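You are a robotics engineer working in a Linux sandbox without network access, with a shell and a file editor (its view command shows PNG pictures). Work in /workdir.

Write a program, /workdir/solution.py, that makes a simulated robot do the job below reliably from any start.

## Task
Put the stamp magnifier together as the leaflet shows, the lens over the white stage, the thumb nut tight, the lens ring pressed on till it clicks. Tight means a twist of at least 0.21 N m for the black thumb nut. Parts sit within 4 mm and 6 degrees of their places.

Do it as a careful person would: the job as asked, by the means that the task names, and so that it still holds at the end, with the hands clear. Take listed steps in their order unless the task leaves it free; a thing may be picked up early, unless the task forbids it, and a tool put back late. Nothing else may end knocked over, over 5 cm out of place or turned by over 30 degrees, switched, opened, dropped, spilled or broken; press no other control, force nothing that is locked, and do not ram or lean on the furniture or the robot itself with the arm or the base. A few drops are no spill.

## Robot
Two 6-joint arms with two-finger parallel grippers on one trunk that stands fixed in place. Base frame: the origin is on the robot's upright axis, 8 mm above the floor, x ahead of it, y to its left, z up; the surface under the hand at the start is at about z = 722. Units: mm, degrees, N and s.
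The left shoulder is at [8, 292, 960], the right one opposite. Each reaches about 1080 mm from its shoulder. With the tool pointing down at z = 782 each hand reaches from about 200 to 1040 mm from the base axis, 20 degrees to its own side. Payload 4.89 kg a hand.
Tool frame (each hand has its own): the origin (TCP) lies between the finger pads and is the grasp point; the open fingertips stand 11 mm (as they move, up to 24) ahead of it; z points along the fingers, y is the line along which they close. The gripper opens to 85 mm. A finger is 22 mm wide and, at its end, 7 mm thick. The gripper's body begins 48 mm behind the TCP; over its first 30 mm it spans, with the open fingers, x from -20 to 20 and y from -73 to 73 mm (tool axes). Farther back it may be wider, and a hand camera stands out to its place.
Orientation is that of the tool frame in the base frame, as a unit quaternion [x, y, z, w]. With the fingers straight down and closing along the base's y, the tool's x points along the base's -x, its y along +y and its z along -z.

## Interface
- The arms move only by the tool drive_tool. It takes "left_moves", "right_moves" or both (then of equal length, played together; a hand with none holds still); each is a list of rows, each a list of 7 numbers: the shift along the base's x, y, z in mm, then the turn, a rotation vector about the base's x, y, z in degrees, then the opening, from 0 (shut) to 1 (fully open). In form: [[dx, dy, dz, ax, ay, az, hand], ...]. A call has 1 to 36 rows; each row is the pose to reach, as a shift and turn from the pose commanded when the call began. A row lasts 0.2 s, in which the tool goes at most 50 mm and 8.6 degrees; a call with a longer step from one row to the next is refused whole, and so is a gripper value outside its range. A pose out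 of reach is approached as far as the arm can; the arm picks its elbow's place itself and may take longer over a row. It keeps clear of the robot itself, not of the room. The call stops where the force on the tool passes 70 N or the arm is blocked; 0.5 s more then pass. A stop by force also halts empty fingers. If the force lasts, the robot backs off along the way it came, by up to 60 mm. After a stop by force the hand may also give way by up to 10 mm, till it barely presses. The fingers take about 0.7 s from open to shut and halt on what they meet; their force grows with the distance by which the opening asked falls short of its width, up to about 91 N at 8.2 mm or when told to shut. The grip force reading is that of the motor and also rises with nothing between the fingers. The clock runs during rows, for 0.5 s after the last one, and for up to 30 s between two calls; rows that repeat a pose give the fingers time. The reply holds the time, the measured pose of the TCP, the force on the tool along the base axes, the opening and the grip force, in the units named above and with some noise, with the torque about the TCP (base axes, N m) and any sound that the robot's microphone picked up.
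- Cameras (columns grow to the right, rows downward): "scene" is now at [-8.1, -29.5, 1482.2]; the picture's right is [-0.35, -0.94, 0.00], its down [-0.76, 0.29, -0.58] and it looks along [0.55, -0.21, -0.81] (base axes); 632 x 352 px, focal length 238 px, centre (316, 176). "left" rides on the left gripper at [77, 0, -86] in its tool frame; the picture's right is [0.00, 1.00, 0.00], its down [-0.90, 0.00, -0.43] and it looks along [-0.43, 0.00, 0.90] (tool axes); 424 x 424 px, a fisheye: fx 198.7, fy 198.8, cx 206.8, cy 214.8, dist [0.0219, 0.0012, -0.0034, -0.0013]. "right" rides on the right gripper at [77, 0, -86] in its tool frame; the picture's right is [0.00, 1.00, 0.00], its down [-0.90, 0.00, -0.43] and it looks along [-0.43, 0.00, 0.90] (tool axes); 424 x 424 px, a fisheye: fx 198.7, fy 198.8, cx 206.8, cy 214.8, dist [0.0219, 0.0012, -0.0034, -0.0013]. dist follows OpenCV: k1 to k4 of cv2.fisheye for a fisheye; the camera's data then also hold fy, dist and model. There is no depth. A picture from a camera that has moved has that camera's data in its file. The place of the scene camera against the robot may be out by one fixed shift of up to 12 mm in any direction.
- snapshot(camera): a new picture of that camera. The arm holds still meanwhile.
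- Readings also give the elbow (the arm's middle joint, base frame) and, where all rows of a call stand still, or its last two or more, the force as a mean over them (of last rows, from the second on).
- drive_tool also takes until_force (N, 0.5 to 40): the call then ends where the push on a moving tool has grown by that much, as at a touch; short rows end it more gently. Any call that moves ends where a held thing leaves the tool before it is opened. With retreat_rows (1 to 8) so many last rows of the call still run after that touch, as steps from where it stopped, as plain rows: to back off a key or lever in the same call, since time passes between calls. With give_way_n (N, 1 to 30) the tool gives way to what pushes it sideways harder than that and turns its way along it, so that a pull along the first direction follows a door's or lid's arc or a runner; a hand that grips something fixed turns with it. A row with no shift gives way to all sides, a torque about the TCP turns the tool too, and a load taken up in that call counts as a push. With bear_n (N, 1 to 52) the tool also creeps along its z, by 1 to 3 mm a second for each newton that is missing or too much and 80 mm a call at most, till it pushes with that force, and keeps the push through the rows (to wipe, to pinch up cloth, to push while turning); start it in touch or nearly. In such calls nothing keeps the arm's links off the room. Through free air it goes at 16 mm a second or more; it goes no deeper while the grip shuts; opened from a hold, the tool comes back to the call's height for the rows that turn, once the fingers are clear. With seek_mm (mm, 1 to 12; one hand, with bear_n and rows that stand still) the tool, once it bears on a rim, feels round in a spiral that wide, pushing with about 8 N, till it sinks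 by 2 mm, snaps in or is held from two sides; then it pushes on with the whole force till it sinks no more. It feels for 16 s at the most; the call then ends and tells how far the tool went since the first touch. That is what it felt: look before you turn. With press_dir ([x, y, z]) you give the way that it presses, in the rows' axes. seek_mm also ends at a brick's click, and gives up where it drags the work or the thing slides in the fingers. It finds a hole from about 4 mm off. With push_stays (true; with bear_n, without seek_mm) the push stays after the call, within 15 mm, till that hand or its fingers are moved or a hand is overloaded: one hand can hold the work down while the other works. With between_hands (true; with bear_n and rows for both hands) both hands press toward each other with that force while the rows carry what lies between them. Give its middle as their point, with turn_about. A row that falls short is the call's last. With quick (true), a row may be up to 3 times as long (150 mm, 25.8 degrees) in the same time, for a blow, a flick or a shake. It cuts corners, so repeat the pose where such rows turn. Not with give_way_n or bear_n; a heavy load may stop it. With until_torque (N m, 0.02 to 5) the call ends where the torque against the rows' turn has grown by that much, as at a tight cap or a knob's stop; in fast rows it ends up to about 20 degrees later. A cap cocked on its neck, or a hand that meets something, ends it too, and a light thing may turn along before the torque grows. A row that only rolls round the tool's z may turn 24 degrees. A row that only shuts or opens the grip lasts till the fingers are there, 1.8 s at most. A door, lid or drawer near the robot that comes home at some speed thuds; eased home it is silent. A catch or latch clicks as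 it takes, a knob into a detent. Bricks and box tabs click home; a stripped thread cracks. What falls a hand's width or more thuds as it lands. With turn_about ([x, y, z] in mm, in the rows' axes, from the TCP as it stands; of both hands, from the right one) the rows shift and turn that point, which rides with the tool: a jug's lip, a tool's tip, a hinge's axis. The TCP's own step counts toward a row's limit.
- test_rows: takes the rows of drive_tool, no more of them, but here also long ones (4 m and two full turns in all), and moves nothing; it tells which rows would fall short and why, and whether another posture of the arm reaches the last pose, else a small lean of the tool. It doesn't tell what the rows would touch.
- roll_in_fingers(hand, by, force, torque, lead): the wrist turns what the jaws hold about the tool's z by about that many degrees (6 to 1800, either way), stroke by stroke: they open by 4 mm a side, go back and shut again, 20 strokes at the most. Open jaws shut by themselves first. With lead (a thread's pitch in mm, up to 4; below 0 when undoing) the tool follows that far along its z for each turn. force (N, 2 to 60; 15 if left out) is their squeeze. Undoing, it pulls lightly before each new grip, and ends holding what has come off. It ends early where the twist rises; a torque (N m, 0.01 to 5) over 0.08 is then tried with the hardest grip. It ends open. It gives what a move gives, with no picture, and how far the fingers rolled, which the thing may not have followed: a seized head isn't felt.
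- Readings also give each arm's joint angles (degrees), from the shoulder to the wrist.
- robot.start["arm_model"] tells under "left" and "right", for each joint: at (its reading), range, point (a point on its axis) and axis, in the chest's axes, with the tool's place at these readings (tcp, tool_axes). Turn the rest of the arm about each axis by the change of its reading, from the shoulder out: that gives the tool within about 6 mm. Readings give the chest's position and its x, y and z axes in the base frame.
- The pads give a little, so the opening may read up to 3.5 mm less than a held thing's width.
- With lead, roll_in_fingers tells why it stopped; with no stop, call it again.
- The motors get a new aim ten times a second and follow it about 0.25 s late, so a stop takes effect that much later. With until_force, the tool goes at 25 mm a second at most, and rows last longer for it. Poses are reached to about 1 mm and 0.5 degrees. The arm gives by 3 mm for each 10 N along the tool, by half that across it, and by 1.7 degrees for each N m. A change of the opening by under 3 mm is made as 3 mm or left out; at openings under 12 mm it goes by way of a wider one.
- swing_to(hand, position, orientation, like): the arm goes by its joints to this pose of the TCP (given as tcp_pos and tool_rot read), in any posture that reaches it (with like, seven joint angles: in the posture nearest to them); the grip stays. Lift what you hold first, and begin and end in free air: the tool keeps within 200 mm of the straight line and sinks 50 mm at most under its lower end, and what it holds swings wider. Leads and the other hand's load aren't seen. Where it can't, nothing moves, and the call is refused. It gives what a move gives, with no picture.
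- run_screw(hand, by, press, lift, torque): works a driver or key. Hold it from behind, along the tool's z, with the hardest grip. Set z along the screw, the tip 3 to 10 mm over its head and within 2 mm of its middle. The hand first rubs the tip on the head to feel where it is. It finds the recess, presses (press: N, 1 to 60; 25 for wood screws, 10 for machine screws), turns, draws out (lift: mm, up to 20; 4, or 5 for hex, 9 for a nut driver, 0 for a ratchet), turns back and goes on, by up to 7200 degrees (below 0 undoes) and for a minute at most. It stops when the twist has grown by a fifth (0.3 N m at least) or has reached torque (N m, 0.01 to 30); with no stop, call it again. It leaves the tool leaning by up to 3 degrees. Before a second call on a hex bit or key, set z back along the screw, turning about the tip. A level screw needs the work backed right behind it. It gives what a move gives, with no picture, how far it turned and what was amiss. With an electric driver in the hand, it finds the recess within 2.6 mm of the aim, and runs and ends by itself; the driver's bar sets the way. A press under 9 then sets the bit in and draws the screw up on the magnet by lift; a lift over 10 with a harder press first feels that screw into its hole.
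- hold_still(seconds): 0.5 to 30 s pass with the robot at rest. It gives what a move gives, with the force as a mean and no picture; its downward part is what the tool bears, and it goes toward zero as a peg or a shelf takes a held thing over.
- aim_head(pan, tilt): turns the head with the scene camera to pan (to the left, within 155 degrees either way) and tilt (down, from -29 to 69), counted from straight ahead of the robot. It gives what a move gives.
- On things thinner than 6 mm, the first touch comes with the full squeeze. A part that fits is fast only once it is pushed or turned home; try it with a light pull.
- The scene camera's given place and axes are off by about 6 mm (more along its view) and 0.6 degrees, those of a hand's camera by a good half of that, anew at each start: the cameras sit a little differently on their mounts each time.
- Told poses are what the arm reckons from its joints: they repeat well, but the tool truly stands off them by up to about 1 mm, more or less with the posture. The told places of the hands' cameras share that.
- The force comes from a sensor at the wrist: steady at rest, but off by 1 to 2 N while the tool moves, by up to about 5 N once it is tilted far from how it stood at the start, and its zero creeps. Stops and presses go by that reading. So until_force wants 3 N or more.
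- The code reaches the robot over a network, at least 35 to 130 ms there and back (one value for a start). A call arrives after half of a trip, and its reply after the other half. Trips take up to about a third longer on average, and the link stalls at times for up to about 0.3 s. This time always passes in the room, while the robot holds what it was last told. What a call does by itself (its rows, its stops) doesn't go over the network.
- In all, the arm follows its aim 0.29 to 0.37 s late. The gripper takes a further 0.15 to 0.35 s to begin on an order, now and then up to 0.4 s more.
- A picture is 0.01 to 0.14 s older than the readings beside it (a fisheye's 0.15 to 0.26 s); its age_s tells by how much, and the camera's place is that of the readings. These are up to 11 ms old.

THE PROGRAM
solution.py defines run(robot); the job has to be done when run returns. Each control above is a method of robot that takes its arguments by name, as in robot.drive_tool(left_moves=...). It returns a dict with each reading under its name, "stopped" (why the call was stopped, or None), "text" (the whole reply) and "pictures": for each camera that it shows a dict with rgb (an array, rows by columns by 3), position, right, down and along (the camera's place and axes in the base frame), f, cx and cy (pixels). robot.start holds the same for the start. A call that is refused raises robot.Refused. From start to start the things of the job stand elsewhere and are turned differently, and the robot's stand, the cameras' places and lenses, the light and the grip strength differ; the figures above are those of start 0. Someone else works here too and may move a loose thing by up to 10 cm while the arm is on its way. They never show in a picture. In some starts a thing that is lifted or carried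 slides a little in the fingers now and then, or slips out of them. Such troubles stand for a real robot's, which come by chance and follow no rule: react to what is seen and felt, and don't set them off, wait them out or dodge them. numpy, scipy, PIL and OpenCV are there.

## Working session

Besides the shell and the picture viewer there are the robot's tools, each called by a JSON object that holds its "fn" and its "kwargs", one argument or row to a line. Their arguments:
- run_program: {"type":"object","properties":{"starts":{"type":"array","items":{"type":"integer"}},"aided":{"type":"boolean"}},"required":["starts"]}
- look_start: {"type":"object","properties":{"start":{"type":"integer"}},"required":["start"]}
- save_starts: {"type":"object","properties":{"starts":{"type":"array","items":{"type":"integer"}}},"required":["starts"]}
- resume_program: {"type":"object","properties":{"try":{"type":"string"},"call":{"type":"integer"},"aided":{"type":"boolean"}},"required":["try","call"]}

Start 0 reads:
time: 0.0
left_tcp_pos: [645.7, 34.1, 1008.3]
left_tool_rot: [0.0, 1.0, 0.0, 0.0]
left_force: [0.0, 0.0, 0.0]
left_wrist_torque: [0.0, 0.0, 0.0]
left_opening: 85.0
left_grip_force: 0.2
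left_joint angles: [22.4, 28.9, 0.0, 73.2, 102.0, 90.0, 22.4]
left_elbow: [247.0, 336.0, 1332.0]
right_tcp_pos: [539.2, -517.9, 1030.1]
right_tool_rot: [0.0, 1.0, 0.0, 0.0]
right_force: [0.0, 0.0, 0.0]
right_wrist_torque: [0.0, 0.0, 0.0]
right_opening: 85.0
right_grip_force: 0.0
right_joint angles: [-27.5, -0.7, 0.0, 107.4, 106.7, 90.0, -27.5]
right_elbow: [58.9, -410.8, 1385.0]
chest position: [0.0, 0.0, 960.0]
chest axes: [[1.0, 0.0003, 0.0], [-0.0003, 1.0, 0.0], [0.0, 0.0, 1.0]]
head pan, tilt: [-20.7, 54.2]
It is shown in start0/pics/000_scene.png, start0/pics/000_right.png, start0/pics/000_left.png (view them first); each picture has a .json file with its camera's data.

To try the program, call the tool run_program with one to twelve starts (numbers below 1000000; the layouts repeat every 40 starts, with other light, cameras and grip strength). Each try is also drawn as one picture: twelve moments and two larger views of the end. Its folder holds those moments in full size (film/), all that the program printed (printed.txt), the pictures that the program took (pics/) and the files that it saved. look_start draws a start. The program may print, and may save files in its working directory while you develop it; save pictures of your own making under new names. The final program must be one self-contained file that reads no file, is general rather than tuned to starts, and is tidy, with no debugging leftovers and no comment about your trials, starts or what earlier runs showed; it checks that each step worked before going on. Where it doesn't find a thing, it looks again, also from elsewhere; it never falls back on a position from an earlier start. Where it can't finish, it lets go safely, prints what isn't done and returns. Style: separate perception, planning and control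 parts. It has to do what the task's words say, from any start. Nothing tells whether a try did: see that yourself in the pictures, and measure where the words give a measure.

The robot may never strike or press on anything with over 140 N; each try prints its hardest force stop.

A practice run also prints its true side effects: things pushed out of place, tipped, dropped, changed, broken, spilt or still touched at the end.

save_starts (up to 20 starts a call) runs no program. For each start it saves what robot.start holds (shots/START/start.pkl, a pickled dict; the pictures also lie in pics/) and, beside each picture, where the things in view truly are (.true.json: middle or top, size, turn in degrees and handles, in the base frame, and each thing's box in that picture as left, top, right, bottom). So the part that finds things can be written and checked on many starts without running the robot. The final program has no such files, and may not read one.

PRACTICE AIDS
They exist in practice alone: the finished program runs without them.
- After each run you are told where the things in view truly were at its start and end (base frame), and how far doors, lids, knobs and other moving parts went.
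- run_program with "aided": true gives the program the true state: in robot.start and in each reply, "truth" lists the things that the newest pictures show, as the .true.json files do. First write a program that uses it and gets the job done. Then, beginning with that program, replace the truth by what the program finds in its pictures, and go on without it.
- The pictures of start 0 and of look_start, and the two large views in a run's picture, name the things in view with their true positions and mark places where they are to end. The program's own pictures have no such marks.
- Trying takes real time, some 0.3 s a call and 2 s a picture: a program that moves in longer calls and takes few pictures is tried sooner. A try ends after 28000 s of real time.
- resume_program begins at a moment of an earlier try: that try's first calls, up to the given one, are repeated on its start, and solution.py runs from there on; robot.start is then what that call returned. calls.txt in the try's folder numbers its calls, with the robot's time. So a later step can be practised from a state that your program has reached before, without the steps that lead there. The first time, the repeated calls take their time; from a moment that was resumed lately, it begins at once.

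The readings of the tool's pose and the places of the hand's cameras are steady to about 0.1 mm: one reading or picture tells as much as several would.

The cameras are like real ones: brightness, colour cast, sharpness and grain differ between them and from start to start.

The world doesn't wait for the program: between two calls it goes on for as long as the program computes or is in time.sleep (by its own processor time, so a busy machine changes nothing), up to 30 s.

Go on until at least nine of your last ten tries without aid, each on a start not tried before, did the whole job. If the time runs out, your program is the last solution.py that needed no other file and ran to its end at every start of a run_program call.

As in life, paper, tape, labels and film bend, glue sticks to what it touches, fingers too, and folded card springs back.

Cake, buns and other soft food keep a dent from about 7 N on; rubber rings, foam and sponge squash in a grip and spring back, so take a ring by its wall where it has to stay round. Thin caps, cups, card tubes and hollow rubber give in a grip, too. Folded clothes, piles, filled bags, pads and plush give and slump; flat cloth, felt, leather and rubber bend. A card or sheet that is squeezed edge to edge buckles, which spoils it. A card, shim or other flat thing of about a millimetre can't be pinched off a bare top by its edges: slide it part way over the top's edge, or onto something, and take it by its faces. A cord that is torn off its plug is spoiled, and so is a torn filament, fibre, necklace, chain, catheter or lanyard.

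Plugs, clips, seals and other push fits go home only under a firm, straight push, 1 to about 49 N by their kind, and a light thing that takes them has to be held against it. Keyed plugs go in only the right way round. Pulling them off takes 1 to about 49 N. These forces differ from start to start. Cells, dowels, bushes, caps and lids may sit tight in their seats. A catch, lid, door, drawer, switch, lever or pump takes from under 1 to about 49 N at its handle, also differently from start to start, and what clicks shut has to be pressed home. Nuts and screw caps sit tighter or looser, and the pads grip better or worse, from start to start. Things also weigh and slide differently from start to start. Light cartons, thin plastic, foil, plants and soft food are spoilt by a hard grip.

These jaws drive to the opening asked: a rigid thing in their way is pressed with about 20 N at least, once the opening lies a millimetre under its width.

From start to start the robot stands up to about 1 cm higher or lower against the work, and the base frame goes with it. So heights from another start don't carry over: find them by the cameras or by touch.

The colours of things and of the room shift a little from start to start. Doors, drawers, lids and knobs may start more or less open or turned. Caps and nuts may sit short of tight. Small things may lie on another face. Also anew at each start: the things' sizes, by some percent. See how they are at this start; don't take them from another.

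```bash
cd /workdir && ls -laR . | head -50 && cat start0/pics/*.json
```

```text
.:
total 16
drwxr-xr-x  4 agent agent 4096 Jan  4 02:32 .
drwxr-xr-x 22 root  root  4096 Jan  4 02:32 ..
drwxr-xr-x  2 agent agent 4096 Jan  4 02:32 pics
drwxr-xr-x  3 agent agent 4096 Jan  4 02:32 start0

./pics:
total 8
drwxr-xr-x 2 agent agent 4096 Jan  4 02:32 .
drwxr-xr-x 4 agent agent 4096 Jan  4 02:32 ..

./start0:
total 12
drwxr-xr-x 3 agent agent 4096 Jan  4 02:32 .
drwxr-xr-x 4 agent agent 4096 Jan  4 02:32 ..
drwxr-xr-x 2 agent agent 4096 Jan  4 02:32 pics

./start0/pics:
total 876
drwxr-xr-x 2 agent agent   4096 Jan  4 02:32 .
drwxr-xr-x 3 agent agent   4096 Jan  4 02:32 ..
-rw-r--r-- 1 agent agent    270 Jan  1  1970 000_left.json
-rw-r--r-- 1 agent agent 291590 Jan  1  1970 000_left.png
-rw-r--r-- 1 agent agent    271 Jan  1  1970 000_right.json
-rw-r--r-- 1 agent agent 247049 Jan  1  1970 000_right.png
-rw-r--r-- 1 agent agent    195 Jan  1  1970 000_scene.json
-rw-r--r-- 1 agent agent 330102 Jan  1  1970 000_scene.png
{"position": [568.3, 34.4, 1094.4], "right": [0.0005, 1.0, -0.0011], "down": [0.9025, 0.0001, 0.4306], "along": [0.4306, -0.0011, -0.9025], "f": 198.7, "cx": 206.8, "cy": 214.8, "fy": 198.8, "dist": [0.0219, 0.0012, -0.0034, -0.0013], "model": "fisheye", "age_s": 0.189}{"position": [460.3, -517.9, 1116.3], "right": [0.0005, 1.0, -0.0012], "down": [0.9024, 0.0001, 0.4308], "along": [0.4308, -0.0012, -0.9024], "f": 198.7, "cx": 206.8, "cy": 214.8, "fy": 198.8, "dist": [0.0219, 0.0012, -0.0034, -0.0013], "model": "fisheye", "age_s": 0.24}{"position": [-8.1, -29.5, 1482.2], "right": [-0.3534, -0.9355, 0.0], "down": [-0.7589, 0.2867, -0.5847], "along": [0.547, -0.2066, -0.8112], "f": 237.7, "cx": 316.0, "cy": 176.0, "age_s": 0.037}
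```

View /workdir/start0/pics/000_scene.png

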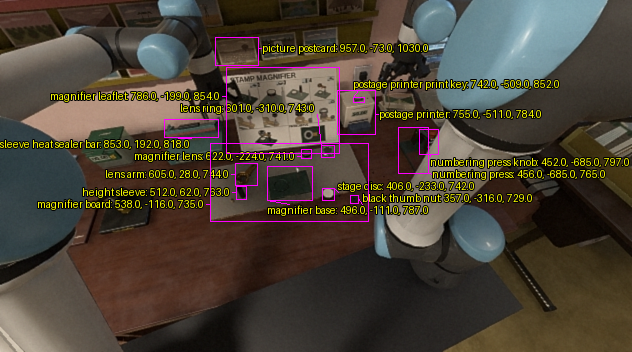

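View /workdir/start0/pics/000_right.png

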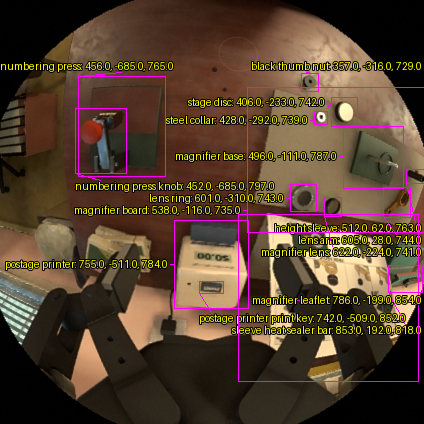

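View /workdir/start0/pics/000_left.png

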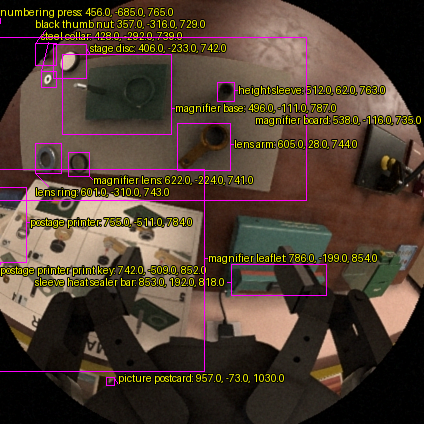

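{"fn": "save_starts", "kwargs": {
  "starts": [0,1,2,3,4,5,6,7,8,9,10,11,12,13,14,15,16,17,18,19]
}}

```text
shots/0: start.pkl, pics/000_scene.true.json, pics/000_right.true.json, pics/000_left.true.json
shots/1: start.pkl, pics/000_scene.true.json, pics/000_right.true.json, pics/000_left.true.json
shots/2: start.pkl, pics/000_scene.true.json, pics/000_right.true.json, pics/000_left.true.json
shots/3: start.pkl, pics/000_scene.true.json, pics/000_right.true.json, pics/000_left.true.json
shots/4: start.pkl, pics/000_scene.true.json, pics/000_right.true.json, pics/000_left.true.json
shots/5: start.pkl, pics/000_scene.true.json, pics/000_right.true.json, pics/000_left.true.json
shots/6: start.pkl, pics/000_scene.true.json, pics/000_right.true.json, pics/000_left.true.json
shots/7: start.pkl, pics/000_scene.true.json, pics/000_right.true.json, pics/000_left.true.json
shots/8: start.pkl, pics/000_scene.true.json, pics/000_right.true.json, pics/000_left.true.json
shots/9: start.pkl, pics/000_scene.true.json, pics/000_right.true.json, pics/000_left.true.json
shots/10: start.pkl, pics/000_scene.true.json, pics/000_right.true.json, pics/000_left.true.json
shots/11: start.pkl, pics/000_scene.true.json, pics/000_right.true.json, pics/000_left.true.json
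shots/12: start.pkl, pics/000_scene.true.json, pics/000_right.true.json, pics/000_left.true.json
shots/13: start.pkl, pics/000_scene.true.json, pics/000_right.true.json, pics/000_left.true.json
shots/14: start.pkl, pics/000_scene.true.json, pics/000_right.true.json, pics/000_left.true.json
shots/15: start.pkl, pics/000_scene.true.json, pics/000_right.true.json, pics/000_left.true.json
shots/16: start.pkl, pics/000_scene.true.json, pics/000_right.true.json, pics/000_left.true.json
shots/17: start.pkl, pics/000_scene.true.json, pics/000_right.true.json, pics/000_left.true.json
shots/18: start.pkl, pics/000_scene.true.json, pics/000_right.true.json, pics/000_left.true.json
shots/19: start.pkl, pics/000_scene.true.json, pics/000_right.true.json, pics/000_left.true.json
```

```bash
cd /workdir && ls -R shots | head -30; cat shots/0/pics/*scene*.true.json; nproc; free -g; python3 -c "import cv2,scipy,numpy;print(cv2.__version__,scipy.__version__,numpy.__version__)"; pip list 2>/dev/null
```

```text
shots:
0
1
10
11
12
13
14
15
16
17
18
19
2
3
4
5
6
7
8
9

shots/0:
pics
start.pkl

shots/0/pics:
000_left.json
000_left.png
000_left.true.json
{"time_s": 0.0, "things": [{"name": "stage disc", "centre": [406.0, -233.0, 742.0], "size": [45.0, 45.0, 14.0], "yaw": -17.0, "tilt": 0, "foot_top_z": [735.0, 749.0], "box": [322, 188, 334, 200]}, {"name": "height sleeve", "centre": [512.0, 62.0, 763.0], "size": [21.0, 21.0, 56.0], "yaw": 18.0, "tilt": 0, "foot_top_z": [735.0, 791.0], "box": [236, 186, 246, 199]}, {"name": "lens arm", "centre": [605.0, 28.0, 744.0], "size": [104.0, 49.0, 19.0], "yaw": -49.0, "tilt": 0, "foot_top_z": [735.0, 754.0], "box": [235, 163, 257, 185]}, {"name": "steel collar", "centre": [428.0, -292.0, 739.0], "size": [21.0, 21.0, 8.0], "yaw": 52.0, "tilt": 0, "foot_top_z":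 [735.0, 743.0]}, {"name": "magnifier lens", "centre": [622.0, -224.0, 741.0], "size": [41.0, 41.0, 13.0], "yaw": 83.0, "tilt": 0, "foot_top_z": [735.0, 748.0], "box": [301, 149, 311, 158]}, {"name": "black thumb nut", "centre": [357.0, -316.0, 729.0], "size": [26.0, 26.0, 14.0], "yaw": -101.0, "tilt": 0, "foot_top_z": [722.0, 736.0], "box": [350, 195, 358, 203]}, {"name": "lens ring", "centre": [601.0, -310.0, 743.0], "size": [55.0, 55.0, 16.0], "yaw": 157.0, "tilt": 0, "foot_top_z": [735.0, 751.0], "box": [321, 145, 334, 157]}, {"name": "postage printer print key", "centre": [742.0, -509.0, 852.0], "handles": [[742.0, -509.0, 854.0]], "moves": "slides", "axis": [0.0, 0.0, -1.0], "now": -0.0, "shut_open": [0.0, 3.0], "box": [353, 97, 364, 102]}, {"name": "numbering press knob", "centre": [452.0, -685.0, 797.0], "handles": [[464.0, -686.0, 857.0]], "moves": "turns", "axis": [-0.12, -0.99, 0.0], "pivot": [518.0, -693.0, 797.0], "now": -0.0, "shut_open": [0.0, 18.0], "box": [419, 129, 438, 154]}, {"name": "sleeve heat sealer bar", "centre": [853.0, 192.0, 818.0], "handles": [[855.0, 192.0, 838.0]], "moves": "turns", "axis": [-0.12, -0.99, 0.0], "pivot": [915.0, 185.0, 788.0], "now": -0.0, "shut_open": [0.0, 24.0], "box": [164, 119, 218, 137]}, {"name": "picture postcard", "centre": [957.0, -73.0, 1030.0], "size": [140.0, 90.0, 2.0], "yaw": -97.0, "tilt": 75, "foot_top_z": [987.0, 1074.0], "box": [215, 37, 258, 65]}, {"name": "magnifier board", "centre": [538.0, -116.0, 735.0], "size": [582.0, 235.0, 26.0], "yaw": -97.0, "tilt": 0, "foot_top_z": [722.0, 748.0], "box": [210, 143, 368, 221]}, {"name": "magnifier leaflet", "centre": [786.0, -199.0, 854.0], "size": [420.0, 193.0, 265.0], "yaw": -103.0, "tilt": 0, "foot_top_z": [722.0, 987.0], "box": [226, 67, 339, 153]}, {"name":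 "magnifier base", "centre": [496.0, -111.0, 787.0], "size": [154.0, 101.0, 104.0], "yaw": -97.0, "tilt": 0, "foot_top_z": [735.0, 839.0], "box": [267, 166, 312, 200]}, {"name": "postage printer", "centre": [755.0, -511.0, 784.0], "size": [132.0, 175.0, 125.0], "yaw": -97.0, "tilt": 0, "foot_top_z": [722.0, 847.0], "box": [337, 90, 375, 134]}, {"name": "numbering press", "centre": [456.0, -685.0, 765.0], "size": [152.0, 165.0, 86.0], "yaw": -97.0, "tilt": 0, "foot_top_z": [722.0, 808.0], "box": [398, 127, 428, 173]}]}2
               total        used        free      shared  buff/cache   available
Mem:               3           0           3           0           0           3
Swap:              0           0           0
4.12.0 1.16.1 2.3.5
```

{"fn": "save_starts", "kwargs": {
  "starts": [20,21,22,23,24,25,26,27,28,29,30,31,32,33,34,35,36,37,38,39]
}}

```text
shots/20: start.pkl, pics/000_scene.true.json, pics/000_right.true.json, pics/000_left.true.json
shots/21: start.pkl, pics/000_scene.true.json, pics/000_right.true.json, pics/000_left.true.json
shots/22: start.pkl, pics/000_scene.true.json, pics/000_right.true.json, pics/000_left.true.json
shots/23: start.pkl, pics/000_scene.true.json, pics/000_right.true.json, pics/000_left.true.json
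shots/24: start.pkl, pics/000_scene.true.json, pics/000_right.true.json, pics/000_left.true.json
shots/25: start.pkl, pics/000_scene.true.json, pics/000_right.true.json, pics/000_left.true.json
shots/26: start.pkl, pics/000_scene.true.json, pics/000_right.true.json, pics/000_left.true.json
shots/27: start.pkl, pics/000_scene.true.json, pics/000_right.true.json, pics/000_left.true.json
shots/28: start.pkl, pics/000_scene.true.json, pics/000_right.true.json, pics/000_left.true.json
shots/29: start.pkl, pics/000_scene.true.json, pics/000_right.true.json, pics/000_left.true.json
shots/30: start.pkl, pics/000_scene.true.json, pics/000_right.true.json, pics/000_left.true.json
shots/31: start.pkl, pics/000_scene.true.json, pics/000_right.true.json, pics/000_left.true.json
shots/32: start.pkl, pics/000_scene.true.json, pics/000_right.true.json, pics/000_left.true.json
shots/33: start.pkl, pics/000_scene.true.json, pics/000_right.true.json, pics/000_left.true.json
shots/34: start.pkl, pics/000_scene.true.json, pics/000_right.true.json, pics/000_left.true.json
shots/35: start.pkl, pics/000_scene.true.json, pics/000_right.true.json, pics/000_left.true.json
shots/36: start.pkl, pics/000_scene.true.json, pics/000_right.true.json, pics/000_left.true.json
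shots/37: start.pkl, pics/000_scene.true.json, pics/000_right.true.json, pics/000_left.true.json
shots/38: start.pkl, pics/000_scene.true.json, pics/000_right.true.json, pics/000_left.true.json
shots/39: start.pkl, pics/000_scene.true.json, pics/000_right.true.json, pics/000_left.true.json
```

```bash
cd /workdir && cat > t.py <<'E'
import json,pickle,glob
for s in range(40):
    T={}
    for f in glob.glob(f'shots/{s}/pics/*.true.json'):
        for t in json.load(open(f))['things']: T[t['name']]=t
    st=pickle.load(open(f'shots/{s}/start.pkl','rb'))
    print('==',s,st['left_tcp_pos'],st['right_tcp_pos'], st.get('head pan, tilt'))
    for n,t in sorted(T.items()):
        if any(k in n for k in ('magnif','lens','stage','sleeve','collar','nut','disc')) and 'size' in t and 'sealer' not in n: print('  ',n,t['centre'],t['size'],t['yaw'],t['tilt'],t['foot_top_z'])
    print('   other:',[n for n in T if not any(k in n for k in ('magnif','lens','stage','sleeve','collar','nut','disc'))])
print(st.keys()); print(st['text']); print(st['arm_model'])
E
python3 t.py > all.txt; head -130 all.txt; tail -40 all.txt
```

```text
== 0 [645.7, 34.1, 1008.3] [539.2, -517.9, 1030.1] [-20.7, 54.2]
   black thumb nut [357.0, -316.0, 729.0] [26.0, 26.0, 14.0] -101.0 0 [722.0, 736.0]
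   height sleeve [512.0, 62.0, 763.0] [21.0, 21.0, 56.0] 18.0 0 [735.0, 791.0]
   lens arm [605.0, 28.0, 744.0] [104.0, 49.0, 19.0] -49.0 0 [735.0, 754.0]
   lens ring [601.0, -310.0, 743.0] [55.0, 55.0, 16.0] 157.0 0 [735.0, 751.0]
   magnifier base [496.0, -111.0, 787.0] [154.0, 101.0, 104.0] -97.0 0 [735.0, 839.0]
   magnifier board [538.0, -116.0, 735.0] [582.0, 235.0, 26.0] -97.0 0 [722.0, 748.0]
   magnifier leaflet [786.0, -199.0, 854.0] [420.0, 193.0, 265.0] -103.0 0 [722.0, 987.0]
   magnifier lens [622.0, -224.0, 741.0] [41.0, 41.0, 13.0] 83.0 0 [735.0, 748.0]
   postage printer [755.0, -511.0, 784.0] [132.0, 175.0, 125.0] -97.0 0 [722.0, 847.0]
   stage disc [406.0, -233.0, 742.0] [45.0, 45.0, 14.0] -17.0 0 [735.0, 749.0]
   steel collar [428.0, -292.0, 739.0] [21.0, 21.0, 8.0] 52.0 0 [735.0, 743.0]
   other: ['numbering press knob', 'picture postcard', 'numbering press']
== 1 [589.0, 277.0, 1063.7] [579.0, -261.4, 1097.3] [-0.9, 42.3]
   black thumb nut [755.0, -138.0, 760.0] [26.0, 26.0, 14.0] 79.0 0 [753.0, 767.0]
   height sleeve [820.0, 352.0, 781.0] [21.0, 21.0, 56.0] -11.0 0 [753.0, 810.0]
   lens arm [926.0, 114.0, 763.0] [105.0, 49.0, 19.0] -80.0 0 [753.0, 772.0]
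   lens ring [890.0, -17.0, 761.0] [56.0, 56.0, 16.0] -84.0 0 [753.0, 769.0]
   magnifier base [795.0, 61.0, 806.0] [155.0, 102.0, 105.0] -102.0 0 [753.0, 858.0]
   magnifier lens [861.0, -201.0, 760.0] [41.0, 41.0, 13.0] -74.0 0 [753.0, 766.0]
   stage disc [779.0, 192.0, 760.0] [45.0, 45.0, 14.0] 169.0 0 [753.0, 767.0]
   steel collar [776.0, -267.0, 744.0] [21.0, 21.0, 8.0] 76.0 0 [740.0, 748.0]
   other: ['numbering press knob', 'numbering press']
== 2 [579.7, 194.4, 1034.2] [680.3, -372.7, 1059.3] [-3.5, 47.0]
   black thumb nut [579.0, -327.0, 753.0] [28.0, 28.0, 15.0] -141.0 0 [746.0, 760.0]
   height sleeve [620.0, 199.0, 775.0] [22.0, 22.0, 59.0] -25.0 0 [746.0, 805.0]
   lens arm [772.0, -1.0, 756.0] [109.0, 51.0, 20.0] -124.0 0 [746.0, 765.0]
   lens ring [759.0, -161.0, 754.0] [58.0, 58.0, 17.0] 90.0 0 [746.0, 762.0]
   magnifier base [646.0, -72.0, 800.0] [162.0, 106.0, 109.0] -100.0 0 [746.0, 855.0]
   magnifier board [689.0, -80.0, 746.0] [611.0, 246.0, 28.0] -100.0 0 [732.0, 759.0]
   magnifier lens [724.0, -292.0, 753.0] [43.0, 43.0, 14.0] -170.0 0 [746.0, 759.0]
   postage printer [885.0, -486.0, 794.0] [132.0, 175.0, 125.0] -100.0 0 [732.0, 857.0]
   stage disc [821.0, 137.0, 753.0] [47.0, 47.0, 15.0] -177.0 0 [746.0, 760.0]
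   steel collar [609.0, -226.0, 750.0] [22.0, 22.0, 9.0] 165.0 0 [746.0, 755.0]
   other: ['picture postcard', 'library seal press lever', 'numbering press knob']
== 3 [694.3, 280.1, 1015.7] [637.1, -315.5, 1020.4] [-2.6, 50.0]
   black thumb nut [613.0, -277.0, 751.0] [27.0, 27.0, 14.0] -115.0 0 [744.0, 759.0]
   height sleeve [600.0, 277.0, 773.0] [21.0, 21.0, 58.0] -139.0 0 [744.0, 802.0]
   lens arm [718.0, 90.0, 754.0] [107.0, 50.0, 19.0] 101.0 0 [744.0, 763.0]
   lens ring [700.0, -225.0, 752.0] [57.0, 57.0, 16.0] 168.0 0 [744.0, 760.0]
   magnifier lens [641.0, -130.0, 751.0] [42.0, 42.0, 13.0] 20.0 0 [744.0, 758.0]
   postage printer [932.0, -359.0, 793.0] [132.0, 175.0, 125.0] -87.0 0 [731.0, 856.0]
   stage disc [617.0, 209.0, 751.0] [46.0, 46.0, 14.0] 119.0 0 [744.0, 759.0]
   steel collar [519.0, -187.0, 735.0] [21.0, 21.0, 9.0] 15.0 0 [731.0, 739.0]
   other: ['library seal press lever', 'numbering press knob', 'library seal press seal die', 'picture postcard']
== 4 [639.6, 308.3, 1048.8] [508.2, -236.7, 1059.1] [0.4, 47.9]
   black thumb nut [752.0, -241.0, 755.0] [27.0, 27.0, 15.0] 40.0 0 [748.0, 762.0]
   height sleeve [601.0, 313.0, 745.0] [21.0, 21.0, 58.0] -170.0 90 [729.0, 760.0]
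   lens arm [758.0, 217.0, 758.0] [108.0, 51.0, 19.0] 120.0 0 [748.0, 767.0]
   lens ring [825.0, -207.0, 756.0] [57.0, 57.0, 17.0] -78.0 0 [748.0, 764.0]
   magnifier base [718.0, -1.0, 802.0] [159.0, 105.0, 108.0] -78.0 0 [748.0, 856.0]
   magnifier board [761.0, 8.0, 748.0] [602.0, 243.0, 27.0] -78.0 0 [734.0, 761.0]
   magnifier lens [859.0, 24.0, 755.0] [43.0, 43.0, 14.0] 27.0 0 [748.0, 761.0]
   stage disc [634.0, 141.0, 755.0] [47.0, 47.0, 15.0] -108.0 0 [748.0, 762.0]
   steel collar [733.0, -183.0, 752.0] [21.0, 21.0, 9.0] 92.0 0 [748.0, 757.0]
   other: ['library seal press lever', 'library seal press seal die', 'library seal press']
== 5 [531.7, 176.7, 1002.4] [527.2, -190.8, 1066.4] [-6.0, 45.9]
   black thumb nut [691.0, -325.0, 741.0] [27.0, 27.0, 14.0] 155.0 0 [734.0, 748.0]
   height sleeve [727.0, 166.0, 776.0] [21.0, 21.0, 57.0] 27.0 0 [747.0, 804.0]
   lens arm [768.0, 79.0, 757.0] [106.0, 50.0, 19.0] -77.0 0 [747.0, 766.0]
   lens ring [869.0, -167.0, 755.0] [56.0, 56.0, 16.0] 123.0 0 [747.0, 764.0]
   magnifier base [738.0, -107.0, 800.0] [157.0, 103.0, 106.0] -77.0 0 [747.0, 853.0]
   magnifier board [779.0, -98.0, 747.0] [592.0, 239.0, 27.0] -77.0 0 [734.0, 761.0]
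   magnifier lens [867.0, -82.0, 754.0] [42.0, 42.0, 13.0] 34.0 0 [747.0, 761.0]
   stage disc [612.0, 165.0, 755.0] [46.0, 46.0, 14.0] -104.0 0 [747.0, 762.0]
   steel collar [672.0, 37.0, 752.0] [21.0, 21.0, 9.0] -58.0 0 [747.0, 756.0]
   other: ['library seal press lever', 'library seal press seal die', 'library seal press']
== 6 [644.2, 244.6, 992.7] [567.9, -235.1, 1065.0] [2.0, 48.3]
   black thumb nut [536.0, -256.0, 742.0] [28.0, 28.0, 15.0] 49.0 0 [734.0, 749.0]
   height sleeve [691.0, 126.0, 778.0] [22.0, 22.0, 59.0] -33.0 0 [748.0, 807.0]
   lens arm [847.0, 84.0, 758.0] [110.0, 51.0, 20.0] 2.0 0 [748.0, 768.0]
   lens ring [813.0, -103.0, 757.0] [58.0, 58.0, 17.0] -4.0 0 [748.0, 765.0]
   magnifier base [693.0, -78.0, 803.0] [162.0, 107.0, 110.0] -105.0 0 [748.0, 858.0]
   magnifier board [736.0, -89.0, 748.0] [613.0, 247.0, 28.0] -105.0 0 [734.0, 762.0]
   magnifier lens [758.0, -206.0, 755.0] [43.0, 43.0, 14.0] -9.0 0 [748.0, 762.0]
   stage disc [776.0, 190.0, 756.0] [47.0, 47.0, 15.0] -119.0 0 [748.0, 763.0]
   steel collar [646.0, -180.0, 753.0] [22.0, 22.0, 9.0] -130.0 0 [748.0, 757.0]
   other: ['library seal press lever', 'library seal press seal die', 'library seal press']
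== 7 [676.4, 322.0, 1004.3] [684.5, -294.3, 1023.7] [5.2, 47.0]
   black thumb nut [618.0, -194.0, 750.0] [26.0, 26.0, 14.0] -43.0 0 [743.0, 757.0]
   height sleeve [740.0, 326.0, 758.0] [20.0, 20.0, 55.0] -23.0 0 [730.0, 785.0]
   lens arm [811.0, 168.0, 752.0] [103.0, 48.0, 19.0] 97.0 0 [743.0, 761.0]
   lens ring [699.0, -187.0, 751.0] [55.0, 55.0, 16.0] -99.0 0 [743.0, 759.0]
   magnifier base [673.0, 33.0, 794.0] [152.0, 100.0, 103.0] -99.0 0 [743.0, 846.0]
   magnifier lens [776.0, 65.0, 749.0] [41.0, 41.0, 13.0] -139.0 0 [743.0, 756.0]
   postage printer [918.0, -375.0, 792.0] [132.0, 175.0, 125.0] -99.0 0 [730.0, 855.0]
   stage disc [670.0, 167.0, 750.0] [44.0, 44.0, 14.0] -64.0 0 [743.0, 757.0]
   steel collar [761.0, -271.0, 747.0] [20.0, 20.0, 8.0] -24.0 0 [743.0, 751.0]
   other: ['library seal press lever', 'numbering press knob', 'library seal press seal die', 'numbering press', 'library seal press', 'picture postcard']
== 8 [700.5, 327.6, 1047.3] [687.4, -330.9, 1003.3] [3.4, 46.9]
   black thumb nut [639.0, -226.0, 751.0] [27.0, 27.0, 14.0] 33.0 0 [744.0, 758.0]
   height sleeve [697.0, 181.0, 773.0] [21.0, 21.0, 57.0] 46.0 1 [744.0, 802.0]
   lens arm [843.0, 154.0, 754.0] [106.0, 50.0, 19.0] -103.0 0 [744.0, 763.0]
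   lens ring [768.0, -259.0, 752.0] [57.0, 57.0, 16.0] 71.0 0 [744.0, 760.0]
   magnifier base [733.0, 0.0, 797.0] [157.0, 104.0, 106.0] -103.0 0 [744.0, 850.0]
   magnifier board [775.0, -10.0, 744.0] [594.0, 240.0, 27.0] -103.0 0 [731.0, 757.0]
   magnifier lens [831.0, -182.0, 751.0] [42.0, 42.0, 13.0] 63.0 0 [744.0, 757.0]
   postage printer [946.0, -426.0, 793.0] [132.0, 175.0, 125.0] -103.0 0 [731.0, 856.0]
   stage disc [802.0, 274.0, 751.0] [46.0, 46.0, 14.0] -179.0 0 [744.0, 758.0]
   steel collar [618.0, -105.0, 740.0] [21.0, 21.0, 9.0] 89.0 33 [729.0, 750.0]
   other: ['numbering press knob', 'library seal press lever', 'numbering press', 'library seal press seal die', 'library seal press']
== 9 [474.8, 405.6, 988.0] [592.4, -148.5, 1004.1] [7.8, 52.1]
   black thumb nut [497.0, -103.0, 748.0] [28.0, 28.0, 15.0] -29.0 0 [741.0, 756.0]
   height sleeve [524.0, 410.0, 770.0] [22.0, 22.0, 59.0] -86.0 0 [741.0, 800.0]
   lens arm [623.0, 288.0, 751.0] [110.0, 51.0, 20.0] 80.0 0 [741.0, 761.0]
   lens ring [681.0, -102.0, 749.0] [58.0, 58.0, 17.0] -99.0 0 [741.0, 758.0]
   magnifier base [556.0, 119.0, 796.0] [162.0, 107.0, 110.0] -86.0 0 [741.0, 851.0]
   magnifier board [601.0, 122.0, 741.0] [613.0, 247.0, 28.0] -86.0 0 [727.0, 755.0]
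   magnifier lens [698.0, 51.0, 748.0] [43.0, 43.0, 14.0] -166.0 0 [741.0, 755.0]
   postage printer [887.0, -225.0, 789.0] [132.0, 175.0, 125.0] -86.0 0 [727.0, 852.0]
   stage disc [628.0, 410.0, 748.0] [47.0, 47.0, 15.0] 83.0 0 [741.0, 756.0]
   steel collar [630.0, -202.0, 731.0] [22.0, 22.0, 9.0] 46.0 0 [727.0, 736.0]
   other: ['library seal press lever', 'library seal press seal die', 'numbering press knob', 'library seal press', 'numbering press']
== 10 [526.8, 190.8, 1051.2] [657.9, -299.4, 1021.5] [-9.5, 45.1]
   black thumb nut [692.0, -349.0, 744.0] [27.0, 27.0, 15.0] 156.0 0 [737.0, 751.0]
   height sleeve [686.0, 51.0, 780.0] [22.0, 22.0, 59.0] -98.0 0 [750.0, 809.0]
   lens arm [851.0, 22.0, 760.0] [109.0, 51.0, 20.0] 107.0 0 [750.0, 770.0]
   lens ring [900.0, -214.0, 759.0] [58.0, 58.0, 17.0] -88.0 0 [750.0, 767.0]
   magnifier base [746.0, -116.0, 805.0] [161.0, 106.0, 109.0] -76.0 0 [750.0, 859.0]
   magnifier board [789.0, -105.0, 750.0] [608.0, 245.0, 27.0] -76.0 0 [737.0, 764.0]
   magnifier lens [871.0, -140.0, 757.0] [43.0, 43.0, 14.0] 42.0 0 [750.0, 764.0]
   stage disc [715.0, 184.0, 758.0] [47.0, 47.0, 15.0] 133.0 0 [750.0, 765.0]
   steel collar [683.0, -259.0, 741.0] [22.0, 22.0, 9.0] 140.0 0 [737.0, 745.0]
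   other: ['library seal press lever', 'library seal press seal die', 'library seal press']
== 11 [705.0, 248.2, 1009.0] [663.0, -363.7, 1027.3] [-5.0, 42.4]
   black thumb nut [755.0, -203.0, 745.0] [27.0, 27.0, 14.0] -81.0 0 [738.0, 752.0]
   height sleeve [924.0, 222.0, 767.0] [21.0, 21.0, 58.0] -4.0 0 [738.0, 796.0]
   lens arm [930.0, 45.0, 747.0] [107.0, 50.0, 19.0] -108.0 0 [738.0, 757.0]
   lens ring [839.0, -187.0, 746.0] [57.0, 57.0, 16.0] 146.0 0 [738.0, 754.0]
   magnifier base [829.0, 28.0, 791.0] [158.0, 104.0, 107.0] -101.0 0 [738.0, 845.0]
   magnifier board [745.0, -34.0, 747.0] [581.0, 234.0, 26.0] -78.0 0 [734.0, 760.0]
   magnifier lens [860.0, -191.0, 754.0] [41.0, 41.0, 13.0] -92.0 0 [747.0, 760.0]
   stage disc [791.0, 222.0, 754.0] [45.0, 45.0, 14.0] -79.0 0 [747.0, 761.0]
   steel collar [615.0, 102.0, 751.0] [21.0, 21.0, 8.0] 31.0 0 [747.0, 756.0]
   other: ['library seal press lever', 'library seal press seal die', 'numbering press knob', 'library seal press']
== 39 [532.9, 173.5, 1037.3] [696.1, -250.5, 1022.2] [-2.6, 46.2]
   black thumb nut [638.0, -251.0, 745.0] [27.0, 27.0, 15.0] 119.0 67 [724.0, 766.0]
   height sleeve [596.0, 172.0, 775.0] [21.0, 21.0, 58.0] -119.0 0 [746.0, 804.0]
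   lens arm [725.0, 149.0, 755.0] [108.0, 51.0, 19.0] -79.0 0 [746.0, 765.0]
   lens ring [858.0, -240.0, 754.0] [57.0, 57.0, 17.0] -145.0 0 [746.0, 762.0]
   magnifier base [686.0, -39.0, 800.0] [160.0, 105.0, 108.0] -79.0 0 [746.0, 853.0]
   magnifier board [729.0, -31.0, 746.0] [603.0, 243.0, 27.0] -79.0 0 [732.0, 759.0]
   magnifier leaflet [995.0, -11.0, 865.0] [420.0, 193.0, 265.0] -76.0 0 [732.0, 997.0]
   magnifier lens [776.0, -269.0, 752.0] [43.0, 43.0, 14.0] -105.0 0 [746.0, 759.0]
   postage printer [1055.0, -341.0, 794.0] [132.0, 175.0, 125.0] -79.0 0 [732.0, 857.0]
   stage disc [660.0, 261.0, 753.0] [47.0, 47.0, 15.0] -143.0 0 [746.0, 760.0]
   steel collar [714.0, -210.0, 750.0] [21.0, 21.0, 9.0] -79.0 0 [746.0, 754.0]
   other: ['library seal press lever', 'numbering press knob', 'library seal press seal die']
dict_keys(['stopped', 'text', 'time', 'left_tcp_pos', 'left_tool_rot', 'left_force', 'left_wrist_torque', 'left_opening', 'left_grip_force', 'left_joint angles', 'left_elbow', 'right_tcp_pos', 'right_tool_rot', 'right_force', 'right_wrist_torque', 'right_opening', 'right_grip_force', 'right_joint angles', 'right_elbow', 'chest position', 'chest axes', 'head pan, tilt', 'pictures', 'arm_model'])
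time: 0.0
left_tcp_pos: [532.9, 173.5, 1037.3]
left_tool_rot: [0.001, 1.0, 0.0, 0.0]
left_force: [0.0, 0.0, 0.0]
left_wrist_torque: [0.0, 0.0, 0.0]
left_opening: 85.2
left_grip_force: 0.2
left_joint angles: [13.0, 5.1, 0.0, 100.2, 105.4, 90.0, 13.0]
left_elbow: [95.9, 405.1, 1383.1]
right_tcp_pos: [696.1, -250.5, 1022.2]
right_tool_rot: [0.0, 1.0, 0.0, 0.001]
right_force: [0.0, 0.0, 0.0]
right_wrist_torque: [0.0, 0.0, 0.0]
right_opening: 85.2
right_grip_force: 0.0
right_joint angles: [3.2, 22.5, 0.0, 80.6, 103.2, 90.0, 3.2]
right_elbow: [221.9, -403.9, 1352.8]
chest position: [-0.1, -0.2, 960.0]
chest axes: [[1.0, -0.0004, 0.0], [0.0004, 1.0, 0.0], [0.0, 0.0, 1.0]]
head pan, tilt: [-2.6, 46.2]
{'left': {'at': [12.98, 5.14, 0.0, 100.24, 105.39, 90.0, 12.95], 'range': [[-170.0, 170.0], [-95.0, 112.0], [0.0, 0.0], [2.0, 164.0], [-66.0, 273.0], [-170.0, 170.0], [-175.0, 175.0]], 'point': [[60.0, 420.0, 0.0], [29.0, 285.5, 0.0], [29.0, 285.5, 0.0], [95.6, 404.6, 423.3], [463.8, 319.7, 319.3], [435.3, 196.0, 319.3], [532.8, 173.5, 219.3]], 'axis': [[0.0, 0.0, -1.0], [0.2247, 0.9744, 0.0], [0.0, 0.0, 0.0], [0.2247, 0.9744, 0.0], [-0.2247, -0.9744, 0.0], [0.9744, -0.2247, 0.0001], [-0.0001, 0.0, 1.0]], 'slides': [False, False, False, False, False, False, False], 'tcp': [532.8, 173.5, 77.3], 'tool_axes': [[-1.0, 0.0006, -0.0001], [0.0006, 1.0, 0.0], [0.0001, 0.0, -1.0]]}, 'right': {'at': [3.22, 22.49, 0.0, 80.57, 103.17, 89.99, 3.17], 'range': [[-170.0, 170.0], [-95.0, 112.0], [0.0, 0.0], [2.0, 164.0], [-66.0, 273.0], [-170.0, 170.0], [-175.0, 175.0]], 'point': [[60.0, -420.0, 0.0], [52.3, -282.2, 0.0], [52.3, -282.2, 0.0], [221.9, -403.9, 392.7], [603.2, -382.5, 304.1], [596.1, -255.7, 304.1], [696.1, -250.0, 204.3]], 'axis': [[0.0, 0.0, 1.0], [-0.0561, 0.9984, 0.0], [0.0, 0.0,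 0.0], [-0.0561, 0.9984, 0.0], [0.0561, -0.9984, 0.0], [-0.9984, -0.0561, -0.002], [0.002, 0.0003, -1.0]], 'slides': [False, False, False, False, False, False, False], 'tcp': [696.4, -250.0, 62.3], 'tool_axes': [[-1.0, -0.0008, -0.002], [-0.0008, 1.0, 0.0003], [0.002, 0.0003, -1.0]]}}
```

```bash
cd /workdir && cat > t2.py <<'E'
import json,pickle,glob,numpy as np
def truth(s):
    T={}
    for f in glob.glob(f'shots/{s}/pics/*.true.json'):
        for t in json.load(open(f))['things']: T[t['name']]=t
    return T
if __name__=='__main__':
  names=['magnifier base','stage disc','height sleeve','lens arm','steel collar','black thumb nut','magnifier lens','lens ring']
  for s in range(40):
    T=truth(s)
    b=T.get('magnifier base'); bd=T.get('magnifier board'); lf=T.get('magnifier leaflet')
    z0=T['lens arm']['foot_top_z'][0]
    line=f"{s:2d} "
    for n in names:
        t=T.get(n)
        if t is None: line+=f"| {n[-4:]} none "; continue
        line+=f"|{n[-4:]} {t['centre'][0]:.0f},{t['centre'][1]:.0f}"
        dz=t['foot_top_z'][0]-z0
        if n=='magnifier base': line+=f" y{t['yaw']:.0f}"
        if abs(dz)>1: line+=f" dz{dz:.0f}"
        if t['tilt']: line+=f" T{t['tilt']}"
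    if lf: line+=f"|leaf {lf['centre'][:2]} {lf['yaw']}"
    print(line)
  al=set()
  for s in range(40): al|=set(truth(s))
  print(al)
E
python3 t2.py
```

```text
 0 |base 496,-111 y-97|disc 406,-233|eeve 512,62| arm 605,28|llar 428,-292| nut 357,-316 dz-13|lens 622,-224|ring 601,-310|leaf [786.0, -199.0] -103.0
 1 |base 795,61 y-102|disc 779,192|eeve 820,352| arm 926,114|llar 776,-267 dz-13| nut 755,-138|lens 861,-201|ring 890,-17
 2 |base 646,-72 y-100|disc 821,137|eeve 620,199| arm 772,-1|llar 609,-226| nut 579,-327|lens 724,-292|ring 759,-161
 3 | base none |disc 617,209|eeve 600,277| arm 718,90|llar 519,-187 dz-13| nut 613,-277|lens 641,-130|ring 700,-225
 4 |base 718,-1 y-78|disc 634,141|eeve 601,313 dz-19 T90| arm 758,217|llar 733,-183| nut 752,-241|lens 859,24|ring 825,-207
 5 |base 738,-107 y-77|disc 612,165|eeve 727,166| arm 768,79|llar 672,37| nut 691,-325 dz-13|lens 867,-82|ring 869,-167
 6 |base 693,-78 y-105|disc 776,190|eeve 691,126| arm 847,84|llar 646,-180| nut 536,-256 dz-14|lens 758,-206|ring 813,-103
 7 |base 673,33 y-99|disc 670,167|eeve 740,326 dz-13| arm 811,168|llar 761,-271| nut 618,-194|lens 776,65|ring 699,-187
 8 |base 733,0 y-103|disc 802,274|eeve 697,181 T1| arm 843,154|llar 618,-105 dz-15 T33| nut 639,-226|lens 831,-182|ring 768,-259
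 9 |base 556,119 y-86|disc 628,410|eeve 524,410| arm 623,288|llar 630,-202 dz-14| nut 497,-103|lens 698,51|ring 681,-102
10 |base 746,-116 y-76|disc 715,184|eeve 686,51| arm 851,22|llar 683,-259 dz-13| nut 692,-349 dz-13|lens 871,-140|ring 900,-214
11 |base 829,28 y-101|disc 799,181|eeve 924,222| arm 930,45|llar 897,-273| nut 755,-203|lens 933,-185|ring 839,-187
12 |base 732,-81 y-101|disc 766,208|eeve 684,203 dz-14| arm 838,70|llar 701,-394 dz-14| nut 656,-323|lens 849,-213|ring 868,-79
13 |base 661,-84 y-98|disc 726,227 dz-17 T23|eeve 710,143| arm 806,-36|llar 622,40| nut 581,-371|lens 672,-216|ring 707,-337
14 |base 584,166 y-83|disc 575,445|eeve 409,502 dz-16 T90| arm 650,371|llar 737,-112| nut 551,-88|lens 714,77|ring 669,-36
15 |base 677,-14 y-102|disc 673,123|eeve 824,225| arm 806,1|llar 584,-151| nut 545,-321 dz-13 T180|lens 822,103|ring 682,-231
16 |base 661,-25 y-103|disc 763,243|eeve 654,195| arm 834,90|llar 652,148| nut 553,-298|lens 799,-55|ring 690,-261|leaf [954.0, -134.0] -105.0
17 |base 637,10 y-93|disc 693,289|eeve 598,273| arm 737,161|llar 542,-69 dz-14| nut 559,-205|lens 759,-229|ring 745,-154
18 |base 564,17 y-89|disc 572,156|eeve 487,317 dz-13| arm 652,125|llar 492,137| nut 450,-274 dz-13 T180|lens 683,-80|ring 698,-189|leaf [849.0, 1.0] -89.0
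19 |base 560,-104 y-91|disc 454,-257 dz-14|eeve 558,82| arm 670,86|llar 681,-398| nut 545,-415 dz-14|lens 685,-147|ring 668,-276|leaf [863.0, -150.0] -92.0
20 |base 617,0 y-87|disc 564,300|eeve 617,132| arm 724,205|llar 526,-168 dz-14| nut 510,-259 dz-14 T180|lens 661,-149|ring 737,34|leaf [935.0, -37.0] -89.0
21 |base 645,129 y-87|disc 619,261|eeve 599,433 dz-13| arm 752,312|llar 782,-125| nut 644,-174 dz-13|lens 762,191|ring 763,81
22 |base 646,6 y-96|disc 648,289|eeve 585,302 dz-13| arm 706,144|llar 568,-100| nut 514,-238 dz-17 T90|lens 741,21|ring 688,-207
23 |base 663,-24 y-84|disc 580,275 dz-16 T21|eeve 731,211| arm 772,54|llar 576,-56 dz-13| nut 571,-272 dz-13|lens 736,154|ring 763,-254
24 |base 709,0 y-81|disc 803,233|eeve 665,262| arm 795,153|llar 817,-273| nut 661,-290 dz-19 T35|lens 885,-208|ring 849,-38
25 |base 577,-60 y-90|disc 484,216 dz-17 T23|eeve 578,233| arm 648,117|llar 592,-252| nut 487,-271 dz-16 T90|lens 722,-276|ring 713,-95
26 |base 565,84 y-88|disc 608,370|eeve 560,255| arm 677,241|llar 534,-85| nut 513,-144|lens 681,-12|ring 687,-154
27 |base 581,-4 y-87|disc 555,138|eeve 613,270| arm 681,174|llar 497,-151 dz-13| nut 575,-307 dz-13|lens 725,-87|ring 615,-137|leaf [878.0, -11.0] -91.0
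28 | base none |disc 632,254|eeve 531,121| arm 704,141|llar 699,-311| nut 593,-285|lens 739,-182|ring 752,-264
29 |base 571,160 y-86|disc 632,424|eeve 567,496 dz-16 T90| arm 643,339|llar 530,-6| nut 537,-133|lens 692,133|ring 692,44|leaf [881.0, 128.0] -89.0
30 |base 571,30 y-91|disc 477,294 dz-15 T19|eeve 589,295| arm 622,187|llar 500,-78| nut 551,-262|lens 676,12|ring 608,-153|leaf [863.0, 28.0] -93.0
31 |base 576,191 y-77|disc 630,457|eeve 473,298| arm 658,301|llar 682,-85| nut 556,-32|lens 721,64|ring 745,-26
32 |base 561,-36 y-88|disc 491,196|eeve 570,243| arm 659,152|llar 509,-203| nut 513,-287|lens 663,-89|ring 644,-260|leaf [863.0, -52.0] -90.0
33 |base 616,281 y-76|disc 519,413|eeve 632,572| arm 668,484|llar 662,139| nut 608,57|lens 737,193|ring 712,51
34 |base 590,174 y-85|disc 500,457|eeve 758,418 dz-16 T90| arm 619,363|llar 687,-122 dz-14| nut 615,-133 dz-17 T90|lens 705,135|ring 695,242|leaf [886.0, 141.0] -82.0
35 |base 568,-27 y-87|disc 674,238|eeve 512,305 dz-16 T90| arm 681,120|llar 577,89| nut 469,-285 dz-13|lens 720,-263|ring 619,-182|leaf [870.0, -74.0] -90.0
36 | base none |disc 529,106|eeve 516,274| arm 676,168|llar 469,-148 dz-13| nut 447,-240 dz-13|lens 605,-245|ring 704,-56
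37 |base 608,-153 y-101|disc 604,99|eeve 801,62| arm 708,0|llar 558,-314| nut 486,-346 dz-20 T55|lens 729,-143|ring 713,-227|leaf [884.0, -259.0] -101.0
38 |base 704,-43 y-78|disc 791,222|eeve 593,185| arm 737,139|llar 615,102| nut 632,-277 dz-13|lens 860,-191|ring 852,-86
39 |base 686,-39 y-79|disc 660,261|eeve 596,172| arm 725,149|llar 714,-210| nut 638,-251 dz-22 T67|lens 776,-269|ring 858,-240|leaf [995.0, -11.0] -76.0
{'hole punch lever', 'stage disc', 'postage printer', 'sleeve heat sealer bar', 'lens ring', 'magnifier board', 'lens arm', 'magnifier lens', 'black thumb nut', 'magnifier base', 'library seal press seal die', 'numbering press knob', 'sleeve heat sealer plug', 'height sleeve', 'magnifier leaflet', 'library seal press lever', 'postage printer print key', 'sleeve heat sealer', 'steel collar', 'picture postcard', 'numbering press', 'coin counting bank zero key', 'library seal press'}
```

{"fn": "look_start", "kwargs": {
  "start": 4
}}

```text
time: 0.0
left_tcp_pos: [639.6, 308.3, 1048.8]
left_tool_rot: [-0.003, 1.0, -0.001, 0.001]
left_force: [0.0, 0.0, 0.0]
left_wrist_torque: [0.0, 0.0, 0.0]
left_opening: 85.2
left_grip_force: 0.0
left_joint angles: [-2.3, 12.4, 0.0, 90.0, 102.6, 89.9, -2.0]
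left_elbow: [152.1, 417.0, 1375.1]
right_tcp_pos: [508.2, -236.7, 1059.1]
right_tool_rot: [0.0, 1.0, 0.0, 0.0]
right_force: [0.0, 0.0, 0.0]
right_wrist_torque: [0.0, 0.0, 0.0]
right_opening: 85.2
right_grip_force: 0.1
right_joint angles: [6.2, -2.4, 0.0, 104.6, 102.3, 90.0, 6.2]
right_elbow: [42.1, -414.9, 1384.9]
chest position: [-0.1, 0.0, 959.8]
chest axes: [[1.0, 0.0, 0.0], [0.0, 1.0, 0.0], [0.0, 0.0, 1.0]]
head pan, tilt: [0.4, 47.9]
pictures: runs/003_start4/pics/000_scene.png, runs/003_start4/pics/000_right.png, runs/003_start4/pics/000_left.png
```

View /workdir/runs/003_start4/pics/000_scene.png

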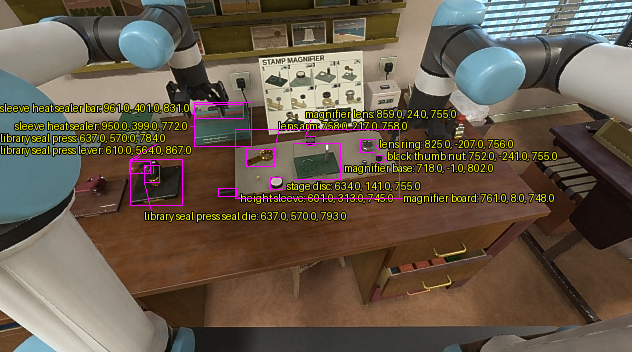

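View /workdir/runs/003_start4/pics/000_left.png

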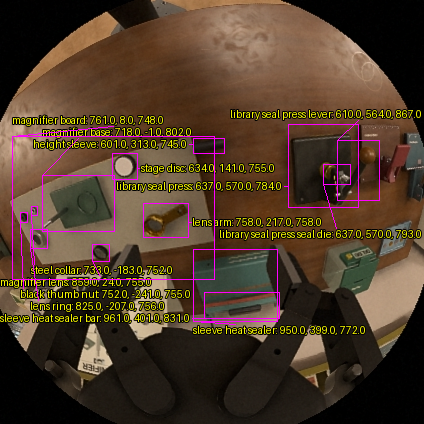

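```bash
cd /workdir && python3 -c "
from PIL import Image
ims=[Image.open(f'shots/0/pics/000_{c}.png') for c in ('scene','left','right')]
a=ims[0].crop((190,40,400,240)).resize((1050,1000),Image.LANCZOS); a.save('pics/a.png')
b=ims[1].resize((1272,1272),Image.LANCZOS); b.save('pics/b.png')
"
```

```text
(no output)
```

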